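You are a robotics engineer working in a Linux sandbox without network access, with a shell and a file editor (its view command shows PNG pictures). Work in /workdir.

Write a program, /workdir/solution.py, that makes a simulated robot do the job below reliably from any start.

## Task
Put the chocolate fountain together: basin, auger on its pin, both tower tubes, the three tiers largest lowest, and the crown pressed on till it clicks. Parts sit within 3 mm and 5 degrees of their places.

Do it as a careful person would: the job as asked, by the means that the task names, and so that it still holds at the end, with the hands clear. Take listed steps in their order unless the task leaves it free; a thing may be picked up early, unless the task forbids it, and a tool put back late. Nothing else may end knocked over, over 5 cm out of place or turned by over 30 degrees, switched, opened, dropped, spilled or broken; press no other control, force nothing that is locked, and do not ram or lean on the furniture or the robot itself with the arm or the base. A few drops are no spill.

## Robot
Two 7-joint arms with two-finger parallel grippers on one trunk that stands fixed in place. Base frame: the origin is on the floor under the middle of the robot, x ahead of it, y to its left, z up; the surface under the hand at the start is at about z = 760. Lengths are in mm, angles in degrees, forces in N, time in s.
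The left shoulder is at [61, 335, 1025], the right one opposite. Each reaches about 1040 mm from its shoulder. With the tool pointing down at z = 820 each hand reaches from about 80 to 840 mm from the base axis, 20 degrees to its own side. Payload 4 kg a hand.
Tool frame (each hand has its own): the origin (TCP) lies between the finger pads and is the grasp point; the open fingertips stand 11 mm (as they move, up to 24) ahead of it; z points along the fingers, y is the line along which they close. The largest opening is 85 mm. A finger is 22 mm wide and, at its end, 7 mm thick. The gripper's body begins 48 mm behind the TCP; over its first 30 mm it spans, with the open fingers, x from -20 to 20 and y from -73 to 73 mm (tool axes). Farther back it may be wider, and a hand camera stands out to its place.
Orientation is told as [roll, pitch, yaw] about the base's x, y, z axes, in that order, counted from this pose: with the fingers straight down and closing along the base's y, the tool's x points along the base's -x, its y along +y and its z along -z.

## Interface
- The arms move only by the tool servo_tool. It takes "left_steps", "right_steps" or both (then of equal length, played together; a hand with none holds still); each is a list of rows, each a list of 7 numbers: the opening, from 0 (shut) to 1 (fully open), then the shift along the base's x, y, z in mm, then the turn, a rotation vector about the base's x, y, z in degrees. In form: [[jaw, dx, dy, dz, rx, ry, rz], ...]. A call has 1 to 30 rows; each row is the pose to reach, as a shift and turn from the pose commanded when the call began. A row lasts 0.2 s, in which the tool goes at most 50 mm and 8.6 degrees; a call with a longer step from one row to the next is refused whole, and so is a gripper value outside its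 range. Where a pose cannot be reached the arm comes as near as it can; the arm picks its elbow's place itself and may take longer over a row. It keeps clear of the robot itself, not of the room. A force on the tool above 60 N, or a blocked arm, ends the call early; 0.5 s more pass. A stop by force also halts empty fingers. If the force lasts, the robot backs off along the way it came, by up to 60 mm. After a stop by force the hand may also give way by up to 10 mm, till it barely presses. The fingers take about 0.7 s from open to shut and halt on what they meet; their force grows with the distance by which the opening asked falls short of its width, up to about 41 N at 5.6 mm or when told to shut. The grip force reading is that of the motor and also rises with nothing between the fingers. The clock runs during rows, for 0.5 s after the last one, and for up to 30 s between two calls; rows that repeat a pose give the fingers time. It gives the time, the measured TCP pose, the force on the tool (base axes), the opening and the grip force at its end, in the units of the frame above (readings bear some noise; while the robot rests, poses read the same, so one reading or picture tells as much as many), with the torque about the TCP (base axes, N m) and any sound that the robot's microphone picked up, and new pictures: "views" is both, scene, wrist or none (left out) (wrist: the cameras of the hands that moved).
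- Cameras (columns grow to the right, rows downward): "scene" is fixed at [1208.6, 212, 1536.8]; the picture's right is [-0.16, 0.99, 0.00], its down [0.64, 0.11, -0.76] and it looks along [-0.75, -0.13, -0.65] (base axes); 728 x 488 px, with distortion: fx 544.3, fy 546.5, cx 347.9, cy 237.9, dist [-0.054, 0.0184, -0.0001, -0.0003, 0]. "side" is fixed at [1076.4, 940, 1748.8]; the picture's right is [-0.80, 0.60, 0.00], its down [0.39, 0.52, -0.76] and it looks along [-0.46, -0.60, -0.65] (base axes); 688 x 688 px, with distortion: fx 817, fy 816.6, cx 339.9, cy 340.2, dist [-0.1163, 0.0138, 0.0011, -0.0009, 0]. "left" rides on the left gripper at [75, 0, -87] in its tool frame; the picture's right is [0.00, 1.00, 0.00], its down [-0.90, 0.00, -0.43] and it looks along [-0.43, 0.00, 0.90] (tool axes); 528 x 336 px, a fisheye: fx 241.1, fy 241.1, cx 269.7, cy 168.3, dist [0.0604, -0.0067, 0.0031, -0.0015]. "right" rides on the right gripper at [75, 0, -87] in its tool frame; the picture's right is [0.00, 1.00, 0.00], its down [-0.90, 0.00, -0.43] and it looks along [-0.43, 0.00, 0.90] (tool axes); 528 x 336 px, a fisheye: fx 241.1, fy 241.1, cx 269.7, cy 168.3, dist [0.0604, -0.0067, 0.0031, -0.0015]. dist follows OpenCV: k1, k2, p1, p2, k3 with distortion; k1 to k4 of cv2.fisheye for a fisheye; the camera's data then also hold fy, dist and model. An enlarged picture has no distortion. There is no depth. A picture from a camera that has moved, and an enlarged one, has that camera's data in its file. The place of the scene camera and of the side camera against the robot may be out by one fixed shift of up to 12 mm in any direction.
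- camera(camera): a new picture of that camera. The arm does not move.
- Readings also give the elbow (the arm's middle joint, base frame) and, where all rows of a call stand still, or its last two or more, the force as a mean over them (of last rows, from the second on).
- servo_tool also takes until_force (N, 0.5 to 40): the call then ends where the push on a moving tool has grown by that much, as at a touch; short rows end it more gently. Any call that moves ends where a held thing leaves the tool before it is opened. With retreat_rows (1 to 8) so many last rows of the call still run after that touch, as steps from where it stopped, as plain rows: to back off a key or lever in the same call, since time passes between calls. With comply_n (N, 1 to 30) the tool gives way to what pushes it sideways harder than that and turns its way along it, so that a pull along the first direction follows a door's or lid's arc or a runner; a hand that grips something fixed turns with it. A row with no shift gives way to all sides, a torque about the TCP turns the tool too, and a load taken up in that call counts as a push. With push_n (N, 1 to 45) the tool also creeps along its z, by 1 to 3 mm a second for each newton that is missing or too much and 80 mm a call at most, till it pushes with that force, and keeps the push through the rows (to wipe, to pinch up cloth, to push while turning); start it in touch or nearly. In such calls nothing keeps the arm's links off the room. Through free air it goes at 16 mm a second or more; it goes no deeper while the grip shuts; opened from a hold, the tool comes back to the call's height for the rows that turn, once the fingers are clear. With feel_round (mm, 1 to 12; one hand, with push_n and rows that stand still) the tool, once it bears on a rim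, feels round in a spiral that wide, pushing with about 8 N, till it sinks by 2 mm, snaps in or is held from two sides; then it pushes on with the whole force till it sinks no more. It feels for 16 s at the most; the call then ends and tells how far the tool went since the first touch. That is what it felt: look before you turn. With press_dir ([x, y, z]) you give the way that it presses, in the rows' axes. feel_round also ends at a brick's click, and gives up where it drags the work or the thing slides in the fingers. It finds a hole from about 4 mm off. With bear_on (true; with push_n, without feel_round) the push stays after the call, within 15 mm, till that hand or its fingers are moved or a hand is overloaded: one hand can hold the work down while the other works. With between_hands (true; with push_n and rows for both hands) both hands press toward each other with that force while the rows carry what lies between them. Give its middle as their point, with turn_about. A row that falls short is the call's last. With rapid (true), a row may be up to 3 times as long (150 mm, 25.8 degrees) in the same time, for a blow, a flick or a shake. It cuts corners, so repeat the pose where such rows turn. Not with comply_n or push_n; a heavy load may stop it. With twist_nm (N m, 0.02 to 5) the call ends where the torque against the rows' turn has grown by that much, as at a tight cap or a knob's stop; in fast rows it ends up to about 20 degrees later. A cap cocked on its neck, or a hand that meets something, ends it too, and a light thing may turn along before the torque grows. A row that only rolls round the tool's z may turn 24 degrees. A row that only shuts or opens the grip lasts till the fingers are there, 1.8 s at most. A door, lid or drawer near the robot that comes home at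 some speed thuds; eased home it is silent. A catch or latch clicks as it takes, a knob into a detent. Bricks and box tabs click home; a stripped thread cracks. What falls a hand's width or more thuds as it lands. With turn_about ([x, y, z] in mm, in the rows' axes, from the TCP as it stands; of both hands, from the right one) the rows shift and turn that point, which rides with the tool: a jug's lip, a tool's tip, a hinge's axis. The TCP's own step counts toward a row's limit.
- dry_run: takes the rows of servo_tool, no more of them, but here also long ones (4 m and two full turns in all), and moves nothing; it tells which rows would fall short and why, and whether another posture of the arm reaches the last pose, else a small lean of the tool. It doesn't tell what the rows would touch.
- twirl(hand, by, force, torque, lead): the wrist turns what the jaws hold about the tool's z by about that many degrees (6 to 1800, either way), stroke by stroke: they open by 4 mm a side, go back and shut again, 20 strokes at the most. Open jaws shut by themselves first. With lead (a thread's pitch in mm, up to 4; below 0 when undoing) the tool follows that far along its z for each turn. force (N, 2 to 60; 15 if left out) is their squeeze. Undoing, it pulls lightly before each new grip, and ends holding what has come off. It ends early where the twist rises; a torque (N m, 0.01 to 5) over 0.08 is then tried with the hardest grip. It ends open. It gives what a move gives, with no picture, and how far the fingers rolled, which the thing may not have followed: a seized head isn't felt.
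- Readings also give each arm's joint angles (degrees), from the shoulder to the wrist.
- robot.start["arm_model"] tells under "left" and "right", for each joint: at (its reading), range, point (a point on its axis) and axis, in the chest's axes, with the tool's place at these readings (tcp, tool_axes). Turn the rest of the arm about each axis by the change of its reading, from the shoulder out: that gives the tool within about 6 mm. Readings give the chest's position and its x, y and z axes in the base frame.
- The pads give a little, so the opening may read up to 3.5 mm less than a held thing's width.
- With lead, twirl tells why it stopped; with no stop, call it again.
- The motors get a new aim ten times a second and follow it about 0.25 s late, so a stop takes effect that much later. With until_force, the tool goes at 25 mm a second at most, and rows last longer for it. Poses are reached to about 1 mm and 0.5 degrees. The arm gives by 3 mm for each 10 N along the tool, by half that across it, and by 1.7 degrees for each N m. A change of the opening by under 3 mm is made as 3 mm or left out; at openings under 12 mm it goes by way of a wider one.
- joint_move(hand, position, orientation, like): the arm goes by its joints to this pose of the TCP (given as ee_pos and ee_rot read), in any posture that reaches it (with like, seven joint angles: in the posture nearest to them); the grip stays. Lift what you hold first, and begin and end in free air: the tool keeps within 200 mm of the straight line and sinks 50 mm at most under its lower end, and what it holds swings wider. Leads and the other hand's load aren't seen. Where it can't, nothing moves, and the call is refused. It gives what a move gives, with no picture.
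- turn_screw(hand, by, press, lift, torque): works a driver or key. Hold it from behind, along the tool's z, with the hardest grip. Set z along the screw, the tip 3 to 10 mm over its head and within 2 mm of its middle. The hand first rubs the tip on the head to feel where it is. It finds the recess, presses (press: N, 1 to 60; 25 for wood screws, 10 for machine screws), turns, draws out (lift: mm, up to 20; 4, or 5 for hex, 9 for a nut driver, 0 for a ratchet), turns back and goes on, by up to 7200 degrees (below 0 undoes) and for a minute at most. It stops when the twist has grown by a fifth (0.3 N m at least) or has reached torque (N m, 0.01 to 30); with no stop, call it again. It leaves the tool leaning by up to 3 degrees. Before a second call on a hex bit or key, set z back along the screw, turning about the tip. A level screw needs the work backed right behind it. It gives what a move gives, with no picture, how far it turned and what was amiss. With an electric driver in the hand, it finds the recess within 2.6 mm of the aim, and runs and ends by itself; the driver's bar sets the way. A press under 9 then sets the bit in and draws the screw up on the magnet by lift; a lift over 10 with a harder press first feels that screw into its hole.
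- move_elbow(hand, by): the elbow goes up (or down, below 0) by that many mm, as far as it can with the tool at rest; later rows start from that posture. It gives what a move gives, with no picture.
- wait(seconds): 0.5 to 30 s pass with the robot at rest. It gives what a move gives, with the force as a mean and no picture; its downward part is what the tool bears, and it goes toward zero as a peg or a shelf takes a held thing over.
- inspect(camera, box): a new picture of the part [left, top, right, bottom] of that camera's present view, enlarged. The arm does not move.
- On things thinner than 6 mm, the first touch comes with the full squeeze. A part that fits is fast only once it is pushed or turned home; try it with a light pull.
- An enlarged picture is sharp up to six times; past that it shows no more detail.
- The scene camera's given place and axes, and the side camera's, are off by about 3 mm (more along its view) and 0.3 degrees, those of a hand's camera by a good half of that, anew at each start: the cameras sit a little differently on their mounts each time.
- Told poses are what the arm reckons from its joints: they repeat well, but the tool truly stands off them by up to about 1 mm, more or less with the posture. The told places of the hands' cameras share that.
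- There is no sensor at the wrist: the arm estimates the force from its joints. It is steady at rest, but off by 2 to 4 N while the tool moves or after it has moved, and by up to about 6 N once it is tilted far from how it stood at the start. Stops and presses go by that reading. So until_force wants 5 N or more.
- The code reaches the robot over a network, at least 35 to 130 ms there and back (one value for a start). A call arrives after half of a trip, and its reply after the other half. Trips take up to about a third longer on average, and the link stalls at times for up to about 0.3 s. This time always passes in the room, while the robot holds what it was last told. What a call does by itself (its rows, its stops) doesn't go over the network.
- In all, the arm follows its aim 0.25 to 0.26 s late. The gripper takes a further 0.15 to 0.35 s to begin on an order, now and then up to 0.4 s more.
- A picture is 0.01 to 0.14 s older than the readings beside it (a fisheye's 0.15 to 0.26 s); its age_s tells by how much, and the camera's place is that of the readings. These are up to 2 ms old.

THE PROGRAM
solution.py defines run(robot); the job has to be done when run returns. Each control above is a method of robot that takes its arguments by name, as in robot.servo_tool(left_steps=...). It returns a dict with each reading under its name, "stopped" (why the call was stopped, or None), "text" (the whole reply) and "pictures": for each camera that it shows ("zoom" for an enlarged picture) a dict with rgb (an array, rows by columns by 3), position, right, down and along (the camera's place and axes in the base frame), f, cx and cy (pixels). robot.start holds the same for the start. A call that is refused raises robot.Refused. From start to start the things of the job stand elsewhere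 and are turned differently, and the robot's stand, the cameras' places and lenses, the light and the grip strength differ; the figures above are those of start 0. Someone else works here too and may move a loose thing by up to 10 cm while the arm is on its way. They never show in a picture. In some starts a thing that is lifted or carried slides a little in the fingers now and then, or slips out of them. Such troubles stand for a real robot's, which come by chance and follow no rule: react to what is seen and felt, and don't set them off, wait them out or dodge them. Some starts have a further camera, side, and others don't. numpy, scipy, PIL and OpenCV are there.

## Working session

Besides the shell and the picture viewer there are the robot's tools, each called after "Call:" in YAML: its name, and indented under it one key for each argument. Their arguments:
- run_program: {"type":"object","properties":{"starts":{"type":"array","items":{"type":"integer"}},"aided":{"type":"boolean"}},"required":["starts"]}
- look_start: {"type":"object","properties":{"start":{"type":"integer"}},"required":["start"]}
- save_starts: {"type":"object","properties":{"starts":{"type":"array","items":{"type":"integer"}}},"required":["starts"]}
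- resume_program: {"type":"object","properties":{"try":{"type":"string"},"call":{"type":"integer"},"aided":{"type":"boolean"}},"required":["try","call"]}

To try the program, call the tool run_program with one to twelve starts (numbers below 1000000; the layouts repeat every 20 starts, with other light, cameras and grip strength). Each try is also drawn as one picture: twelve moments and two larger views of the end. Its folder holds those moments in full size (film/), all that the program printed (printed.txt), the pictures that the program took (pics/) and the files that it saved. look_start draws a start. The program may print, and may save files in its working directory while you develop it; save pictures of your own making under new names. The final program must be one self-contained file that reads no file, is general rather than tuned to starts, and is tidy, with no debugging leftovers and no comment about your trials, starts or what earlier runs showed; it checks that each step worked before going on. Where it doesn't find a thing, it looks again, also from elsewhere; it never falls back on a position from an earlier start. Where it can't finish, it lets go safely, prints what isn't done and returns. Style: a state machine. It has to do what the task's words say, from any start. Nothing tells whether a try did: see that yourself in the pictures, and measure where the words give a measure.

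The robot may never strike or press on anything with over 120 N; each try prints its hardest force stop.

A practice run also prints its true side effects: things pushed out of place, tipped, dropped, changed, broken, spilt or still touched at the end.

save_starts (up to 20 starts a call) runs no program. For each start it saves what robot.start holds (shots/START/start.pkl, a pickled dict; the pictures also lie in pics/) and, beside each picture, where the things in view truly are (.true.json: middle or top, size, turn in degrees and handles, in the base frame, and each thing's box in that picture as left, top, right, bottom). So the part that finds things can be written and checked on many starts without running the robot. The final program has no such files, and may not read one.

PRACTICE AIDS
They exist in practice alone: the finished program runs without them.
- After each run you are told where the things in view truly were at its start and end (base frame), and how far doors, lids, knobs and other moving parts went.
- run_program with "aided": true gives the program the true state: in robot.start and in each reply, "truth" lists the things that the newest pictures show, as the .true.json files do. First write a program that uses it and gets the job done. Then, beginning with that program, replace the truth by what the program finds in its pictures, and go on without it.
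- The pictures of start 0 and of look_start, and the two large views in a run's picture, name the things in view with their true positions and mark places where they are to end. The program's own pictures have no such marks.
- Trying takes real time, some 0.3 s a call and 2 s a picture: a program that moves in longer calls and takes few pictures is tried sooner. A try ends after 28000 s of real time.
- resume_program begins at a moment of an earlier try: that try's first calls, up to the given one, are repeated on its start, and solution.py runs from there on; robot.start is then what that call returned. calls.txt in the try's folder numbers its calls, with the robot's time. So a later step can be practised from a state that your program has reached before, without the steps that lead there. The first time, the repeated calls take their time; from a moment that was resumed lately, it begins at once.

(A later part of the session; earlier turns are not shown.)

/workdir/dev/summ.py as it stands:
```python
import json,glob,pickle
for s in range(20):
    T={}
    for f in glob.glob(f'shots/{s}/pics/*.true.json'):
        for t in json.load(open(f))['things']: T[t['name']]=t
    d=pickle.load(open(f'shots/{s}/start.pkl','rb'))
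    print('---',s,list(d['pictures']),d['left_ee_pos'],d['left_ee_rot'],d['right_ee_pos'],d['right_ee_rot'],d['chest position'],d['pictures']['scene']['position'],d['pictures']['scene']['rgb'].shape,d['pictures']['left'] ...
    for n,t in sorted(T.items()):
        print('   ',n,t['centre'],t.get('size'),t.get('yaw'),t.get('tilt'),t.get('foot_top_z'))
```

```bash
cd /workdir; ls; ls dev runs; cat dev/lib0.py; cat dev/proto.py
```

```text
__pycache__
dev
pics
runs
shots
solution.py
start0
dev:
collect.py
e1.png
e2.png
e3.png
e_foot.png
e_own.png
e_side.png
ex1.py
ex2.py
ex3.py
ex4.py
ex5.py
fit1.py
lib0.py
m_right.png
m_scene.png
mont.py
proto.py
summ.py

runs:
002_start0
003_start4
004_start0
005_start0
006_start0
007_start0
007_start16
007_start4
008_start4
009_start21
009_start24
009_start26
009_start28
009_start30
009_start31
009_start34
009_start35
009_start36
009_start38
010_start38
import numpy as np, cv2, pickle, json
from scipy.spatial.transform import Rotation as Rot
R0=np.diag([-1.,1.,-1.])
def rot_of(rpy): return Rot.from_euler('xyz',rpy,degrees=True).as_matrix()@R0
class Arm:
    def __init__(s,robot,h):
        s.r=robot; s.h=h
        s.p=np.array(robot.start[h+'_ee_pos'],float); s.R=rot_of(robot.start[h+'_ee_rot']); s.jaw=min(1,robot.start[h+'_grip_width']/85)
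        s.last=robot.start
    def rows(s,p,R,jaw,step=45,ang=8):
        d=np.asarray(p,float)-s.p; rv=Rot.from_matrix(R@s.R.T).as_rotvec(degrees=True)
        n=int(max(1,np.ceil(np.linalg.norm(d)/step),np.ceil(np.linalg.norm(rv)/ang)))
        return [[jaw,*(d*k/n),*(rv*k/n)] for k in range(1,n+1)]
    def go(s,p=None,R=None,jaw=None,step=45,ang=8,hold=0,**kw):
        p=s.p if p is None else np.asarray(p,float); R=s.R if R is None else R; jaw=s.jaw if jaw is None else jaw
        rows=s.rows(p,R,jaw,step,ang)
        if len(rows)+hold>30:
            mid=(s.p+p)/2; Rm=Rot.from_rotvec(Rot.from_matrix(R@s.R.T).as_rotvec()/2).as_matrix()@s.R
            o=s.go(mid,Rm,jaw,step,ang,0,**kw)
            if o['stopped']: return o
            return s.go(p,R,jaw,step,ang,hold,**kw)
        rows+=[rows[-1]]*hold
        rows=[[float(x) for x in r] for r in rows]
        o=s.r.servo_tool(**{s.h+'_steps':rows},**kw)
        s.last=o; s.jaw=jaw
        if o['stopped']:
            s.p=np.array(o[s.h+'_ee_pos']); s.R=rot_of(o[s.h+'_ee_rot'])
        else: s.p=p; s.R=R
        return o
def project(c,P):
    P=np.atleast_2d(P)-c['position']
    X=np.stack([P@c['right'],P@c['down'],P@c['along']],-1)
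    fy=c.get('fy',c['f'])
    if c.get('model')=='fisheye':
        r=np.hypot(X[:,0],X[:,1])+1e-9; t=np.arctan2(r,X[:,2]); k=c['dist']
        td=t*(1+k[0]*t**2+k[1]*t**4+k[2]*t**6+k[3]*t**8)
        x,y=X[:,0]*td/r,X[:,1]*td/r
    else:
        x,y=X[:,0]/X[:,2],X[:,1]/X[:,2]
        if c.get('dist') is not None:
            k=c['dist']; r2=x*x+y*y; g=1+k[0]*r2+k[1]*r2**2+k[4]*r2**3
            x,y=x*g+2*k[2]*x*y+k[3]*(r2+2*x*x),y*g+k[2]*(r2+2*y*y)+2*k[3]*x*y
    return np.stack([c['f']*x+c['cx'],fy*y+c['cy']],-1)
def pose(yaw,tilt): return Rot.from_euler('ZY',[yaw,tilt],degrees=True).as_matrix()@R0
def tip(w): return 24.4-57.15+np.sqrt(57.15**2-((w-12)/2)**2)
def zoom(robot,h,p,c,half):
    uv=project(p,c)[0]; d=np.linalg.norm(c-p['position']); w=half*p['f']/d
    H,W=p['rgb'].shape[:2]
    box=[int(max(0,uv[0]-w)),int(max(0,uv[1]-w)),int(min(W-1,uv[0]+w)),int(min(H-1,uv[1]+w))]
    return robot.inspect(camera=h,box=box)['pictures']['zoom']
def turn(a,yaw,tilt,p=None):
    y0,t0=getattr(a,'yt',(0,0)); n=int(abs(yaw-y0)//120)+1; p0=a.p.copy(); p=p0 if p is None else np.array(p,float)
    for k in range(1,n+1): o=a.go(p0+(p-p0)*k/n,pose(y0+(yaw-y0)*k/n,t0+(tilt-t0)*k/n))
    a.yt=(yaw,tilt); return o
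def say(tag,a,o):
    h=a.h; print(tag,o[h+'_ee_pos'],o[h+'_ee_rot'],'F',o[h+'_force'],'w',o[h+'_grip_width'],'J',o[h+'_joint angles'],(o['stopped'] or '')[:60],[l for l in o['text'].split('\n') if not l.startswith(('left_','right_','time','chest'))])
def run(robot):
    T={t['name']:t for t in robot.start['truth']}
    A={h:Arm(robot,h) for h in ('left','right')}
    B=np.array(T['chocolate fountain base']['centre'],float); out={}
    park={'left':[380,380,1100],'right':[350,-350,1100]}
    for h in A: A[h].go(park[h])
    # name, hand, width, fingertip height over the foot, yaw, tilt, foot height to enter, foot height at the end
    for n,h,w,lo,yaw,tilt,z0,z1 in [('fountain basin','left',31,4,0,0,850,812),('auger','right',8,122,0,0,850,826),('wide tower tube','right',38,52,-135,42,975,814),
            ('narrow tower tube','right',31,55,0,0,975,876),('large fountain tier','left',46,22,-215,42,965,848),('medium fountain tier','right',38,19,0,0,965,886),
            ('small fountain tier','right',38,16,0,0,965,913),('fountain crown','right',54,8,0,0,975,950)]:
        a=A[h]; t=T[n]; c=np.array(t['centre'],float); foot=t['foot_top_z'][0]; R=pose(yaw,tilt)
        side=R[:,0]*11*(1 if tilt else 0)
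        g=np.array([c[0],c[1],foot+lo])-R[:,2]*tip(w)+side
        off=g-[c[0],c[1],foot]; op=min(1,(w+22)/85)
        o=turn(a,yaw,tilt,[g[0],g[1],1020]); o=a.go(g+[0,0,60],jaw=op); o=a.go(g,step=15); say(n+' at',a,o)
        o=a.go(jaw=0,hold=3); say(' shut',a,o)
        o=a.go(g+[0,0,25],step=8); say(' up',a,o)
        top=max(z0+15,925)
        a.go([g[0],g[1],top+off[2]])
        if n=='auger':
            dy=(T['chocolate fountain base']['yaw']-t['yaw']+45)%90-45; turn(a,yaw+dy,tilt)
        o=a.go(np.array([B[0],B[1],top])+off); o=a.go(np.array([B[0],B[1],z0])+off,hold=2,views='wrist'); say(' over',a,o)
        print('   truth',[(x['centre'],x['tilt'],x['yaw']) for x in o.get('truth',[]) if x['name']==n])
        out[n,'over']=(o['pictures'][h],zoom(robot,h,o['pictures'][h],np.array([B[0],B[1],z0+20]),60),a.p.copy(),a.R.copy())
        o=a.go(np.array([B[0],B[1],z1-10])+off,step=8,until_force=8); say(' down',a,o); print('   foot at',a.p[2]-off[2])
        if a.p[2]-off[2]>z1+5:
            o=a.go(push_n=10,feel_round=4,press_dir=[0,0,-1],hold=2); say(' feel',a,o); a.p=np.array(o[h+'_ee_pos']); print('   foot at',a.p[2]-off[2])
            o=a.go([a.p[0],a.p[1],z1-10+off[2]],step=8,until_force=8); say(' down',a,o); print('   foot at',a.p[2]-off[2])
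        if n=='fountain crown':
            o=a.go(a.p-[0,0,20],step=2,until_force=35); say(' press',a,o)
        o=a.go(jaw=op,hold=3); o=a.go(a.p-a.R[:,2]*60); o=a.go([a.p[0],a.p[1],1060],views='both')
        print('   truth',[(x['centre'],x['tilt'],x['yaw'],x['foot_top_z']) for x in o.get('truth',[]) if x['name']==n])
        turn(a,0,0,park[h])
        out[n,'after']=zoom(robot,'scene',o['pictures']['scene'],np.array([B[0],B[1],880]),120)
        pickle.dump((T,out),open('explore.pkl','wb'))
```

```bash
cd /workdir; cat dev/collect.py; cat dev/ex5.py; cat dev/fit1.py; cat dev/mont.py
```

```text
import numpy as np, cv2, pickle, json
from scipy.spatial.transform import Rotation as Rot
R0=np.diag([-1.,1.,-1.])
def rot_of(rpy): return Rot.from_euler('xyz',rpy,degrees=True).as_matrix()@R0
class Arm:
    def __init__(s,robot,h):
        s.r=robot; s.h=h
        s.p=np.array(robot.start[h+'_ee_pos'],float); s.R=rot_of(robot.start[h+'_ee_rot']); s.jaw=min(1,robot.start[h+'_grip_width']/85)
        s.last=robot.start
    def rows(s,p,R,jaw,step=45,ang=8):
        d=np.asarray(p,float)-s.p; rv=Rot.from_matrix(R@s.R.T).as_rotvec(degrees=True)
        n=int(max(1,np.ceil(np.linalg.norm(d)/step),np.ceil(np.linalg.norm(rv)/ang)))
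        return [[jaw,*(d*k/n),*(rv*k/n)] for k in range(1,n+1)]
    def go(s,p=None,R=None,jaw=None,step=45,ang=8,hold=0,**kw):
        p=s.p if p is None else np.asarray(p,float); R=s.R if R is None else R; jaw=s.jaw if jaw is None else jaw
        rows=s.rows(p,R,jaw,step,ang)
        if len(rows)+hold>30:
            mid=(s.p+p)/2; Rm=Rot.from_rotvec(Rot.from_matrix(R@s.R.T).as_rotvec()/2).as_matrix()@s.R
            o=s.go(mid,Rm,jaw,step,ang,0,**kw)
            if o['stopped']: return o
            return s.go(p,R,jaw,step,ang,hold,**kw)
        rows+=[rows[-1]]*hold
        rows=[[float(x) for x in r] for r in rows]
        o=s.r.servo_tool(**{s.h+'_steps':rows},**kw)
        s.last=o; s.jaw=jaw
        s.p=np.array(o[s.h+'_ee_pos']); s.R=rot_of(o[s.h+'_ee_rot'])
        return o
def project(c,P):
    P=np.atleast_2d(P)-c['position']
    X=np.stack([P@c['right'],P@c['down'],P@c['along']],-1)
    fy=c.get('fy',c['f'])
    if c.get('model')=='fisheye':
        r=np.hypot(X[:,0],X[:,1])+1e-9; t=np.arctan2(r,X[:,2]); k=c['dist']
        td=t*(1+k[0]*t**2+k[1]*t**4+k[2]*t**6+k[3]*t**8)
        x,y=X[:,0]*td/r,X[:,1]*td/r
    else:
        x,y=X[:,0]/X[:,2],X[:,1]/X[:,2]
        if c.get('dist') is not None:
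            k=c['dist']; r2=x*x+y*y; g=1+k[0]*r2+k[1]*r2**2+k[4]*r2**3
            x,y=x*g+2*k[2]*x*y+k[3]*(r2+2*x*x),y*g+k[2]*(r2+2*y*y)+2*k[3]*x*y
    return np.stack([c['f']*x+c['cx'],fy*y+c['cy']],-1)
def pose(yaw,tilt): return Rot.from_euler('ZY',[yaw,tilt],degrees=True).as_matrix()@R0
def tip(w): return 24.4-57.15+np.sqrt(57.15**2-((w-12)/2)**2)
def zoom(robot,h,p,c,half):
    uv=project(p,c)[0]; d=np.linalg.norm(c-p['position']); w=half*p['f']/d
    H,W=p['rgb'].shape[:2]
    box=[int(max(0,uv[0]-w)),int(max(0,uv[1]-w)),int(min(W-1,uv[0]+w)),int(min(H-1,uv[1]+w))]
    return robot.inspect(camera=h,box=box)['pictures']['zoom']
def turn(a,yaw,tilt,p=None):
    y0,t0=getattr(a,'yt',(0,0)); n=int(abs(yaw-y0)//120)+1; p0=a.p.copy(); p=p0 if p is None else np.array(p,float)
    for k in range(1,n+1): o=a.go(p0+(p-p0)*k/n,pose(y0+(yaw-y0)*k/n,t0+(tilt-t0)*k/n))
    a.yt=(yaw,tilt); return o
def say(tag,a,o):
    h=a.h; print(tag,o[h+'_ee_pos'],o[h+'_ee_rot'],'F',o[h+'_force'],'w',o[h+'_grip_width'],'J',o[h+'_joint angles'],(o['stopped'] or '')[:60],[l for l in o['text'].split('\n') if not l.startswith(('left_','right_','time','chest'))])
def run(robot):
    T={t['name']:t for t in robot.start['truth']}
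    A={h:Arm(robot,h) for h in ('left','right')}; S={'left':1,'right':-1}
    mount={}
    for h,a in A.items():
        p=robot.start['pictures'][h]; mount[h]={k:a.R.T@(p[k]-(a.p if k=='position' else 0)) for k in('position','right','down','along')}
    def cam(h):
        a=A[h]; c=dict(robot.start['pictures'][h]); c.update({k:a.R@v+(a.p if k=='position' else 0) for k,v in mount[h].items()}); return c
    def rec(h,p,o): return dict(hand=h,pic=p,pos=o[h+'_ee_pos'],rot=o[h+'_ee_rot'],w=o[h+'_grip_width'])
    out=dict(survey=[],calib=[],look=[],start=robot.start['pictures'])
    for h,a in A.items(): a.go([a.p[0],a.p[1],1080])
    for x,yl,yr,u in ((350,130,-170,0),(350,430,-430,30),(580,430,-430,15),(580,130,-170,0),(580,130,-170,90),(580,130,-170,180),(580,430,-430,180)):
        rl=A['left'].rows([x,yl,1070],pose(u,0),1); rr=A['right'].rows([x,yr,1070],pose(-u,0),1); n=max(len(rl),len(rr))+1
        rl+=[rl[-1]]*(n-len(rl)); rr+=[rr[-1]]*(n-len(rr))
        o=robot.servo_tool(left_steps=np.array(rl).tolist(),right_steps=np.array(rr).tolist(),views='none' if u==90 else 'wrist')
        for h,a in A.items(): a.p=np.array(o[h+'_ee_pos']); a.R=rot_of(o[h+'_ee_rot'])
        if u==90: continue
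        if max(abs(A['left'].p-[x,yl,1070]))>3 or max(abs(A['right'].p-[x,yr,1070]))>3: print('short',x,yl,u,A['left'].p,A['right'].p)
        for h in A: out['survey'].append(rec(h,o['pictures'][h],o))
        T.update({t['name']:t for t in o['truth']})
    B=np.array(T['chocolate fountain base']['centre'],float); B[2]=826
    for h,a in A.items(): a.yt=(180*S[h],0); a.go([380,380*S[h],1100])
    for h,a in A.items():
        for u,tilt,off in ((180,0,[0,60*S[h],330]),(180,0,[0,0,220]),(90,44,[-60,0,280]),(0,0,[0,0,210]),(0,0,[0,0,330])):
            R=pose(u*S[h],tilt); turn(a,u*S[h],tilt,B+off-R@mount[h]['position']); o=a.go(hold=0)
            out['calib'].append(rec(h,zoom(robot,h,cam(h),B-[0,0,10],80),o))
        turn(a,0,0,[380,380*S[h],1100])
    for n in ['fountain basin','large fountain tier','auger','wide tower tube','narrow tower tube','medium fountain tier','small fountain tier','fountain crown']:
        t=T[n]; c=np.array(t['centre'],float); h='left' if c[1]>B[1]+80 else 'right'; a=A[h]
        if n=='auger': A['left'].go([380,380,1100])
        for dx in ((55,) if n in('fountain basin','medium fountain tier','large fountain tier','fountain crown') else (55,-40)):
            o=a.go([min(c[0]+dx,660),c[1],1060],hold=1)
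            m=max(45,(max(t['size'][:2])/2+22)*241/(1147-c[2]),t['tilt'] and 52); uv=project(cam(h),c+[0,0,20*(n=='auger')])[0]
            z=robot.inspect(camera=h,box=[int(max(v,0)) for v in np.r_[uv-m,uv+m]])
            out['look'].append(dict(rec(h,z['pictures']['zoom'],o),name=n,truth=[t for t in z.get('truth',[]) if t['name']==n]))
    out['T']=T
    pickle.dump(out,open('data.pkl','wb'))
import pickle,cv2,sys,numpy as np
sys.path.insert(0,'dev')
from mont import mont
D=pickle.load(open(sys.argv[1]+'/data.pkl','rb'))
cv2.imwrite('dev/e1.png',mont([r['pic']['rgb'][:,:,::-1] for r in D['survey']],3))
cv2.imwrite('dev/e2.png',mont([cv2.resize(r['pic']['rgb'][:,:,::-1],(400,400),interpolation=cv2.INTER_AREA) for r in D['look']],4))
import pickle,cv2,sys,numpy as np
sys.path.insert(0,'dev')
from mont import mont
from lib0 import *
from scipy.ndimage import map_coordinates, gaussian_filter
from scipy.optimize import minimize
T,out=pickle.load(open('runs/002_start0/explore.pkl','rb'))
a=np.linspace(0,2*np.pi,120,endpoint=False); U=np.stack([np.cos(a),np.sin(a),0*a],1)
def score(views,q,sig):
    s=0
    for z,G in views:
        c=np.array(q[:3]); uv=project(z,c+q[3]*U); t=np.roll(uv,-1,0)-np.roll(uv,1,0); n=np.stack([t[:,1],-t[:,0]],1); n/=np.linalg.norm(n,axis=1)[:,None]
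        gx,gy=G[sig]
        g=np.stack([map_coordinates(gx[...,k],uv.T[::-1],order=1)*n[:,0]+map_coordinates(gy[...,k],uv.T[::-1],order=1)*n[:,1] for k in range(3)],1)
        s+=np.sqrt(np.linalg.norm(g,axis=1)).mean()
    return s
G0={'chocolate fountain base':[(67,810),(70,762),(12,826),(10.5,828)],
'fountain basin':[(82.5,796),(80,796),(50,762),(15,778),(12.5,778),(13.5,778)],
'large fountain tier':[(58,760),(23,798),(19.5,798)],
'medium fountain tier':[(46,760),(19,801),(16,801)],
'small fountain tier':[(35,760),(19,795),(16,795)],
'fountain crown':[(26.5,782),(27,780),(16,773)],
'wide tower tube':[(19,835),(18,836),(17,836),(16,835),(23,810)],
'narrow tower tube':[(15.5,847),(14.3,848),(12.7,848),(19,784)]}
ims=[]
for n,gs in G0.items():
    views=[]
    for k in (0,1):
        z=out[n,k][1]; im=z['rgb'].astype(np.float32)
        views.append((z,{s:(gaussian_filter(im,(s,s,0),order=(0,1,0)),gaussian_filter(im,(s,s,0),order=(1,0,0))) for s in (1,2)}))
    c=T[n]['centre']; pics=[v[0]['rgb'][:,:,::-1].copy() for v in views]
    for r,h in gs:
        best=[]
        for dx in (-1.5,0,1.5):
          for dy in (-1,0,1):
            for dz in (-4,-2,0,2,4):
                q=[c[0]+dx,c[1]+dy,h+dz,r]; best.append((score(views,q,2),q))
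        q=max(best)[1]
        q=minimize(lambda q:-score(views,q,1),q,method='Nelder-Mead',options=dict(initial_simplex=np.vstack([q,q+np.eye(4)*.3]))).x
        print(n,(r,h),np.round(q-[c[0],c[1],0,0],2),round(score(views,q,1),2))
        for (z,_),p in zip(views,pics):
            for u in project(z,q[:3]+q[3]*U)[::3]: cv2.circle(p,(int(round(u[0])),int(round(u[1]))),1,(0,255,0),-1)
    if n in('chocolate fountain base','fountain basin'): ims+=[cv2.resize(p[60:420,84:444],None,fx=2,fy=2) for p in pics]
cv2.imwrite('dev/e1.png',mont(ims,2))
import pickle,cv2,numpy as np,sys
def mont(ims,cols):
    h=max(i.shape[0] for i in ims); w=max(i.shape[1] for i in ims)
    rows=(len(ims)+cols-1)//cols
    M=np.zeros((rows*h,cols*w,3),np.uint8)
    for k,i in enumerate(ims):
        M[(k//cols)*h:(k//cols)*h+i.shape[0],(k%cols)*w:(k%cols)*w+i.shape[1]]=i
    return M
if __name__=='__main__':
    for cam,cols,rng in (('scene',3,range(0,9)),('right',3,range(0,12))):
        ims=[]
        for s in rng:
            d=pickle.load(open(f'shots/{s}/start.pkl','rb'))
            im=d['pictures'][cam]['rgb'][:,:,::-1].copy()
            cv2.putText(im,str(s),(5,25),0,1,(0,255,255),2)
            ims.append(im)
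        cv2.imwrite(f'dev/m_{cam}.png',mont(ims,cols))
```

```bash
cd /workdir; python3 dev/ex5.py runs/009_start24; python3 dev/summ.py | head -120
```

```text
--- 0 ['scene', 'right', 'left', 'side'] [436.9, 143.8, 1121.4] [0.1, 0.0, 0.1] [477.4, -259.6, 1058.0] [0.1, -0.1, 0.1] [-0.1, 0.0, 1024.7] [1208.6  212.  1536.8] (488, 728, 3) (336, 528, 3)
    auger [568.0, -77.0, 842.0] [23.0, 23.0, 140.0] -85.0 0 [772.0, 912.0]
    brown tape roll [695.0, -20.0, 772.0] [106.0, 106.0, 24.0] 110.0 0 [760.0, 784.0]
    chocolate fountain base [505.0, 70.0, 802.0] [140.0, 140.0, 84.0] -90.0 0 [760.0, 844.0]
    clear tape roll [710.0, -150.0, 772.0] [100.0, 100.0, 24.0] 110.0 0 [760.0, 784.0]
    drying stand [573.0, -136.0, 773.0] [184.0, 60.0, 26.0] -85.0 0 [760.0, 786.0]
    fountain basin [534.0, 308.0, 778.0] [165.0, 165.0, 36.0] -83.0 0 [760.0, 796.0]
    fountain crown [425.0, -242.0, 771.0] [54.0, 54.0, 22.0] -155.0 0 [760.0, 782.0]
    large fountain tier [565.0, 526.0, 779.0] [116.0, 116.0, 38.0] -62.0 0 [760.0, 798.0]
    medium fountain tier [463.0, -74.0, 780.0] [92.0, 92.0, 41.0] -86.0 0 [760.0, 801.0]
    narrow tower tube [503.0, -376.0, 804.0] [38.0, 38.0, 88.0] 84.0 0 [760.0, 848.0]
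    small fountain tier [572.0, -293.0, 777.0] [70.0, 70.0, 35.0] -89.0 0 [760.0, 795.0]
    spray bottle [710.0, -390.0, 895.0] [111.0, 58.0, 270.0] -120.0 0 [760.0, 1030.0]
    spray bottle trigger [728.0, -358.0, 985.0] None None None None
    turntable plate [762.0, 220.0, 871.0] None None None None
    wide tower tube [520.0, -178.0, 798.0] [46.0, 46.0, 76.0] -122.0 0 [760.0, 836.0]
--- 1 ['scene', 'right', 'left', 'side'] [448.1, 105.0, 1087.0] [-0.1, -0.1, 0.1] [469.7, -273.7, 1028.9] [0.0, 0.0, 0.0] [0.0, -0.1, 1024.7] [ 934.7 -189.1 1747.8] (488, 728, 3) (336, 528, 3)
    auger [558.0, -128.0, 842.0] [23.0, 23.0, 140.0] -86.0 0 [772.0, 912.0]
    brown tape roll [695.0, -70.0, 772.0] [106.0, 106.0, 24.0] 110.0 0 [760.0, 784.0]
    cake turntable [762.0, 170.0, 807.0] [180.0, 180.0, 94.0] 90.0 0 [760.0, 854.0]
    chocolate fountain base [505.0, 20.0, 802.0] [140.0, 140.0, 84.0] -90.0 0 [760.0, 844.0]
    clear tape roll [710.0, -200.0, 772.0] [100.0, 100.0, 24.0] 110.0 0 [760.0, 784.0]
    drying stand [562.0, -188.0, 773.0] [184.0, 60.0, 26.0] -86.0 0 [760.0, 786.0]
    fountain basin [505.0, 246.0, 778.0] [165.0, 165.0, 36.0] 161.0 0 [760.0, 796.0]
    fountain crown [463.0, -429.0, 771.0] [54.0, 54.0, 22.0] 31.0 0 [760.0, 782.0]
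    large fountain tier [476.0, 472.0, 779.0] [116.0, 116.0, 38.0] -66.0 0 [760.0, 798.0]
    medium fountain tier [454.0, -127.0, 780.0] [92.0, 92.0, 41.0] -89.0 0 [760.0, 801.0]
    narrow tower tube [595.0, -323.0, 804.0] [38.0, 38.0, 88.0] -159.0 0 [760.0, 848.0]
    small fountain tier [437.0, -251.0, 777.0] [70.0, 70.0, 35.0] 144.0 0 [760.0, 795.0]
    spray bottle [710.0, -440.0, 895.0] [111.0, 58.0, 270.0] -120.0 0 [760.0, 1030.0]
    spray bottle trigger [728.0, -408.0, 985.0] None None None None
    turntable plate [762.0, 170.0, 871.0] None None None None
    wide tower tube [540.0, -230.0, 810.0] [46.0, 46.0, 76.0] 61.0 0 [772.0, 848.0]
--- 2 ['scene', 'right', 'left', 'side'] [446.6, 109.3, 1044.2] [-0.1, 0.0, 0.0] [442.1, -315.7, 1093.8] [0.1, -0.1, 0.1] [-0.1, -0.0, 1024.9] [ 991.9  349.9 1641.9] (488, 728, 3) (336, 528, 3)
    auger [474.0, -67.0, 842.0] [23.0, 23.0, 140.0] -91.0 0 [772.0, 912.0]
    brown tape roll [595.0, -20.0, 772.0] [106.0, 106.0, 24.0] 110.0 0 [760.0, 784.0]
    cake turntable [662.0, 220.0, 807.0] [180.0, 180.0, 94.0] 90.0 0 [760.0, 854.0]
    chocolate fountain base [405.0, 70.0, 802.0] [140.0, 140.0, 84.0] -90.0 0 [760.0, 844.0]
    clear tape roll [610.0, -150.0, 772.0] [100.0, 100.0, 24.0] 110.0 0 [760.0, 784.0]
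    drying stand [473.0, -127.0, 773.0] [184.0, 60.0, 26.0] -91.0 0 [760.0, 786.0]
    fountain basin [419.0, 262.0, 778.0] [165.0, 165.0, 36.0] 159.0 0 [760.0, 796.0]
    fountain crown [440.0, -381.0, 771.0] [54.0, 54.0, 22.0] 169.0 0 [760.0, 782.0]
    large fountain tier [397.0, 539.0, 779.0] [116.0, 116.0, 38.0] -17.0 0 [760.0, 798.0]
    medium fountain tier [345.0, -90.0, 780.0] [92.0, 92.0, 41.0] -90.0 0 [760.0, 801.0]
    narrow tower tube [338.0, -282.0, 804.0] [38.0, 38.0, 88.0] -12.0 0 [760.0, 848.0]
    small fountain tier [342.0, -201.0, 777.0] [70.0, 70.0, 35.0] -83.0 0 [760.0, 795.0]
    spray bottle [610.0, -390.0, 895.0] [111.0, 58.0, 270.0] -120.0 0 [760.0, 1030.0]
    spray bottle trigger [628.0, -358.0, 985.0] None None None None
    turntable plate [662.0, 220.0, 871.0] None None None None
    wide tower tube [500.0, -261.0, 798.0] [46.0, 46.0, 76.0] -2.0 0 [760.0, 836.0]
--- 3 ['scene', 'right', 'left', 'side'] [541.6, 52.2, 1103.5] [0.0, -0.1, 0.1] [426.6, -336.9, 1087.6] [0.0, -0.1, 0.0] [0.0, -0.1, 1024.7] [1113.9  175.6 1603.7] (488, 728, 3) (336, 528, 3)
    auger [505.0, -121.0, 842.0] [23.0, 23.0, 140.0] -80.0 0 [772.0, 912.0]
    brown tape roll [645.0, -70.0, 772.0] [106.0, 106.0, 24.0] 110.0 0 [760.0, 784.0]
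    cake turntable [712.0, 170.0, 807.0] [180.0, 180.0, 94.0] 90.0 0 [760.0, 854.0]
    chocolate fountain base [455.0, 20.0, 802.0] [140.0, 140.0, 84.0] -90.0 0 [760.0, 844.0]
    clear tape roll [660.0, -200.0, 772.0] [100.0, 100.0, 24.0] 110.0 0 [760.0, 784.0]
    drying stand [515.0, -180.0, 773.0] [184.0, 60.0, 26.0] -80.0 0 [760.0, 786.0]
    fountain basin [477.0, 244.0, 778.0] [165.0, 165.0, 36.0] -107.0 0 [760.0, 796.0]
    fountain crown [374.0, -390.0, 771.0] [54.0, 54.0, 22.0] 14.0 0 [760.0, 782.0]
    large fountain tier [428.0, 538.0, 779.0] [116.0, 116.0, 38.0] -147.0 0 [760.0, 798.0]
    medium fountain tier [390.0, -131.0, 780.0] [92.0, 92.0, 41.0] 81.0 0 [760.0, 801.0]
    narrow tower tube [457.0, -409.0, 804.0] [38.0, 38.0, 88.0] 149.0 0 [760.0, 848.0]
    small fountain tier [411.0, -257.0, 777.0] [70.0, 70.0, 35.0] -93.0 0 [760.0, 795.0]
    spray bottle [660.0, -440.0, 895.0] [111.0, 58.0, 270.0] -120.0 0 [760.0, 1030.0]
    spray bottle trigger [678.0, -408.0, 985.0] None None None None
    turntable plate [712.0, 170.0, 871.0] None None None None
    wide tower tube [516.0, -294.0, 798.0] [46.0, 46.0, 76.0] -87.0 0 [760.0, 836.0]
--- 4 ['scene', 'right', 'left', 'side'] [539.5, 66.5, 1096.8] [0.0, -0.1, 0.0] [455.3, -296.9, 1089.2] [0.0, 0.0, 0.1] [-0.0, 0.1, 1024.8] [1346.3  322.5 1823. ] (488, 728, 3) (336, 528, 3)
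    auger [514.0, -131.0, 842.0] [23.0, 23.0, 140.0] -90.0 0 [772.0, 912.0]
    brown tape roll [645.0, -70.0, 772.0] [106.0, 106.0, 24.0] 110.0 0 [760.0, 784.0]
    cake turntable [712.0, 170.0, 807.0] [180.0, 180.0, 94.0] 90.0 0 [760.0, 854.0]
    chocolate fountain base [455.0, 20.0, 802.0] [140.0, 140.0, 84.0] -90.0 0 [760.0, 844.0]
    clear tape roll [660.0, -200.0, 772.0] [100.0, 100.0, 24.0] 110.0 0 [760.0, 784.0]
    drying stand [514.0, -191.0, 773.0] [184.0, 60.0, 26.0] -90.0 0 [760.0, 786.0]
    fountain basin [463.0, 289.0, 778.0] [165.0, 165.0, 36.0] -77.0 0 [760.0, 796.0]
    fountain crown [463.0, -376.0, 771.0] [54.0, 54.0, 22.0] -67.0 0 [760.0, 782.0]
    large fountain tier [446.0, 514.0, 779.0] [116.0, 116.0, 38.0] 20.0 0 [760.0, 798.0]
    medium fountain tier [406.0, -141.0, 780.0] [92.0, 92.0, 41.0] -85.0 0 [760.0, 801.0]
    narrow tower tube [514.0, -353.0, 777.0] [38.0, 38.0, 88.0] 178.0 93 [752.0, 803.0]
    small fountain tier [409.0, -261.0, 777.0] [70.0, 70.0, 35.0] 25.0 0 [760.0, 795.0]
    spray bottle [660.0, -440.0, 895.0] [111.0, 58.0, 270.0] -120.0 0 [760.0, 1030.0]
    spray bottle trigger [678.0, -408.0, 985.0] None None None None
    turntable plate [712.0, 170.0, 871.0] None None None None
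    wide tower tube [514.0, -191.0, 810.0] [46.0, 46.0, 76.0] -90.0 0 [772.0, 848.0]
--- 5 ['scene', 'right', 'left', 'side'] [539.4, 62.9, 1092.2] [-0.1, 0.0, 0.0] [398.5, -452.3, 1126.5] [0.0, 0.0, 0.0] [0.0, -0.1, 1025.0] [ 641.7 -567.9 1657.5] (488, 728, 3) (336, 528, 3)
    auger [474.0, -147.0, 842.0] [23.0, 23.0, 140.0] -89.0 0 [772.0, 912.0]
    brown tape roll [595.0, -70.0, 772.0] [106.0, 106.0, 24.0] 110.0 0 [760.0, 784.0]
    cake turntable [662.0, 170.0, 807.0] [180.0, 180.0, 94.0] 90.0 0 [760.0, 854.0]
    chocolate fountain base [405.0, 20.0, 802.0] [140.0, 140.0, 84.0] -90.0 0 [760.0, 844.0]
    clear tape roll [610.0, -200.0, 772.0] [100.0, 100.0, 24.0] 110.0 0 [760.0, 784.0]
    fountain basin [368.0, 248.0, 778.0] [165.0, 165.0, 36.0] -65.0 0 [760.0, 796.0]
    fountain crown [358.0, -342.0, 771.0] [54.0, 54.0, 22.0] -91.0 0 [760.0, 782.0]
    large fountain tier [434.0, 459.0, 779.0] [116.0, 116.0, 38.0] 169.0 0 [760.0, 798.0]
    large purple rag [765.0, -90.0, 773.0] None None None None
    medium fountain tier [310.0, -158.0, 780.0] [92.0, 92.0, 41.0] -163.0 0 [760.0, 801.0]
    narrow tower tube [381.0, -257.0, 804.0] [38.0, 38.0, 88.0] -52.0 0 [760.0, 848.0]
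    small fountain tier [383.0, -439.0, 777.0] [70.0, 70.0, 35.0] 88.0 0 [760.0, 795.0]
    spray bottle [610.0, -440.0, 895.0] [111.0, 58.0, 270.0] -120.0 0 [760.0, 1030.0]
    spray bottle trigger [628.0, -408.0, 985.0] None None None None
    turntable plate [662.0, 170.0, 871.0] None None None None
    wide tower tube [506.0, -348.0, 798.0] [46.0, 46.0, 76.0] -60.0 0 [760.0, 836.0]
--- 6 ['scene', 'right', 'left', 'side'] [445.7, 113.1, 1042.2] [0.0, 0.0, 0.1] [462.4, -410.3, 1071.2] [0.0, -0.1, 0.1] [0.0, -0.1, 1024.9] [1046.1   47.6 1539.8] (488, 728, 3) (336, 528, 3)
    auger [476.0, -154.0, 842.0] [23.0, 23.0, 140.0] -94.0 0 [772.0, 912.0]
    brown tape roll [595.0, -70.0, 772.0] [106.0, 106.0, 24.0] 110.0 0 [760.0, 784.0]
    cake turntable [662.0, 170.0, 807.0] [180.0, 180.0, 94.0] 90.0 0 [760.0, 854.0]
    chocolate fountain base [405.0, 20.0, 802.0] [140.0, 140.0, 84.0] -90.0 0 [760.0, 844.0]
    clear tape roll [610.0, -200.0, 772.0] [100.0, 100.0, 24.0] 110.0 0 [760.0, 784.0]
    drying stand [471.0, -214.0, 773.0] [184.0, 60.0, 26.0] -94.0 0 [760.0, 786.0]
    fountain basin [468.0, 212.0, 778.0] [165.0, 165.0, 36.0] -179.0 0 [760.0, 796.0]
    fountain crown [423.0, -382.0, 771.0] [54.0, 54.0, 22.0] 91.0 0 [760.0, 782.0]
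    large fountain tier [428.0, 404.0, 779.0] [116.0, 116.0, 38.0] -102.0 0 [760.0, 798.0]
    medium fountain tier [360.0, -130.0, 780.0] [92.0, 92.0, 41.0] -90.0 0 [760.0, 801.0]
    narrow tower tube [481.0, -297.0, 816.0] [38.0, 38.0, 88.0] -58.0 0 [772.0, 860.0]
    small fountain tier [349.0, -244.0, 777.0] [70.0, 70.0, 35.0] -121.0 0 [760.0, 795.0]
    spray bottle [610.0, -440.0, 895.0] [111.0, 58.0, 270.0] -120.0 0 [760.0, 1030.0]
    spray bottle trigger [628.0, -408.0, 985.0] None None None None
    turntable plate [662.0, 170.0, 871.0] None None None None
    wide tower tube [471.0, -214.0, 810.0] [46.0, 46.0, 76.0] -94.0 0 [772.0, 848.0]
--- 7 ['scene', 'right', 'left', 'side'] [451.3, 88.6, 1060.1] [-0.1, 0.0, 0.0] [396.2, -231.9, 1109.0] [0.1, 0.1, 0.0] [0.0, -0.1, 1024.7] [ 988.1  403.2 1635.1] (488, 728, 3) (336, 528, 3)
    auger [520.0, -80.0, 842.0] [23.0, 23.0, 140.0] -90.0 0 [772.0, 912.0]Traceback (most recent call last):
  File "/workdir/dev/summ.py", line 9, in <module>
    print('   ',n,t['centre'],t.get('size'),t.get('yaw'),t.get('tilt'),t.get('foot_top_z'))
    ~~~~~^^^^^^^^^^^^^^^^^^^^^^^^^^^^^^^^^^^^^^^^^^^^^^^^^^^^^^^^^^^^^^^^^^^^^^^^^^^^^^^^^^
BrokenPipeError: [Errno 32] Broken pipe
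```

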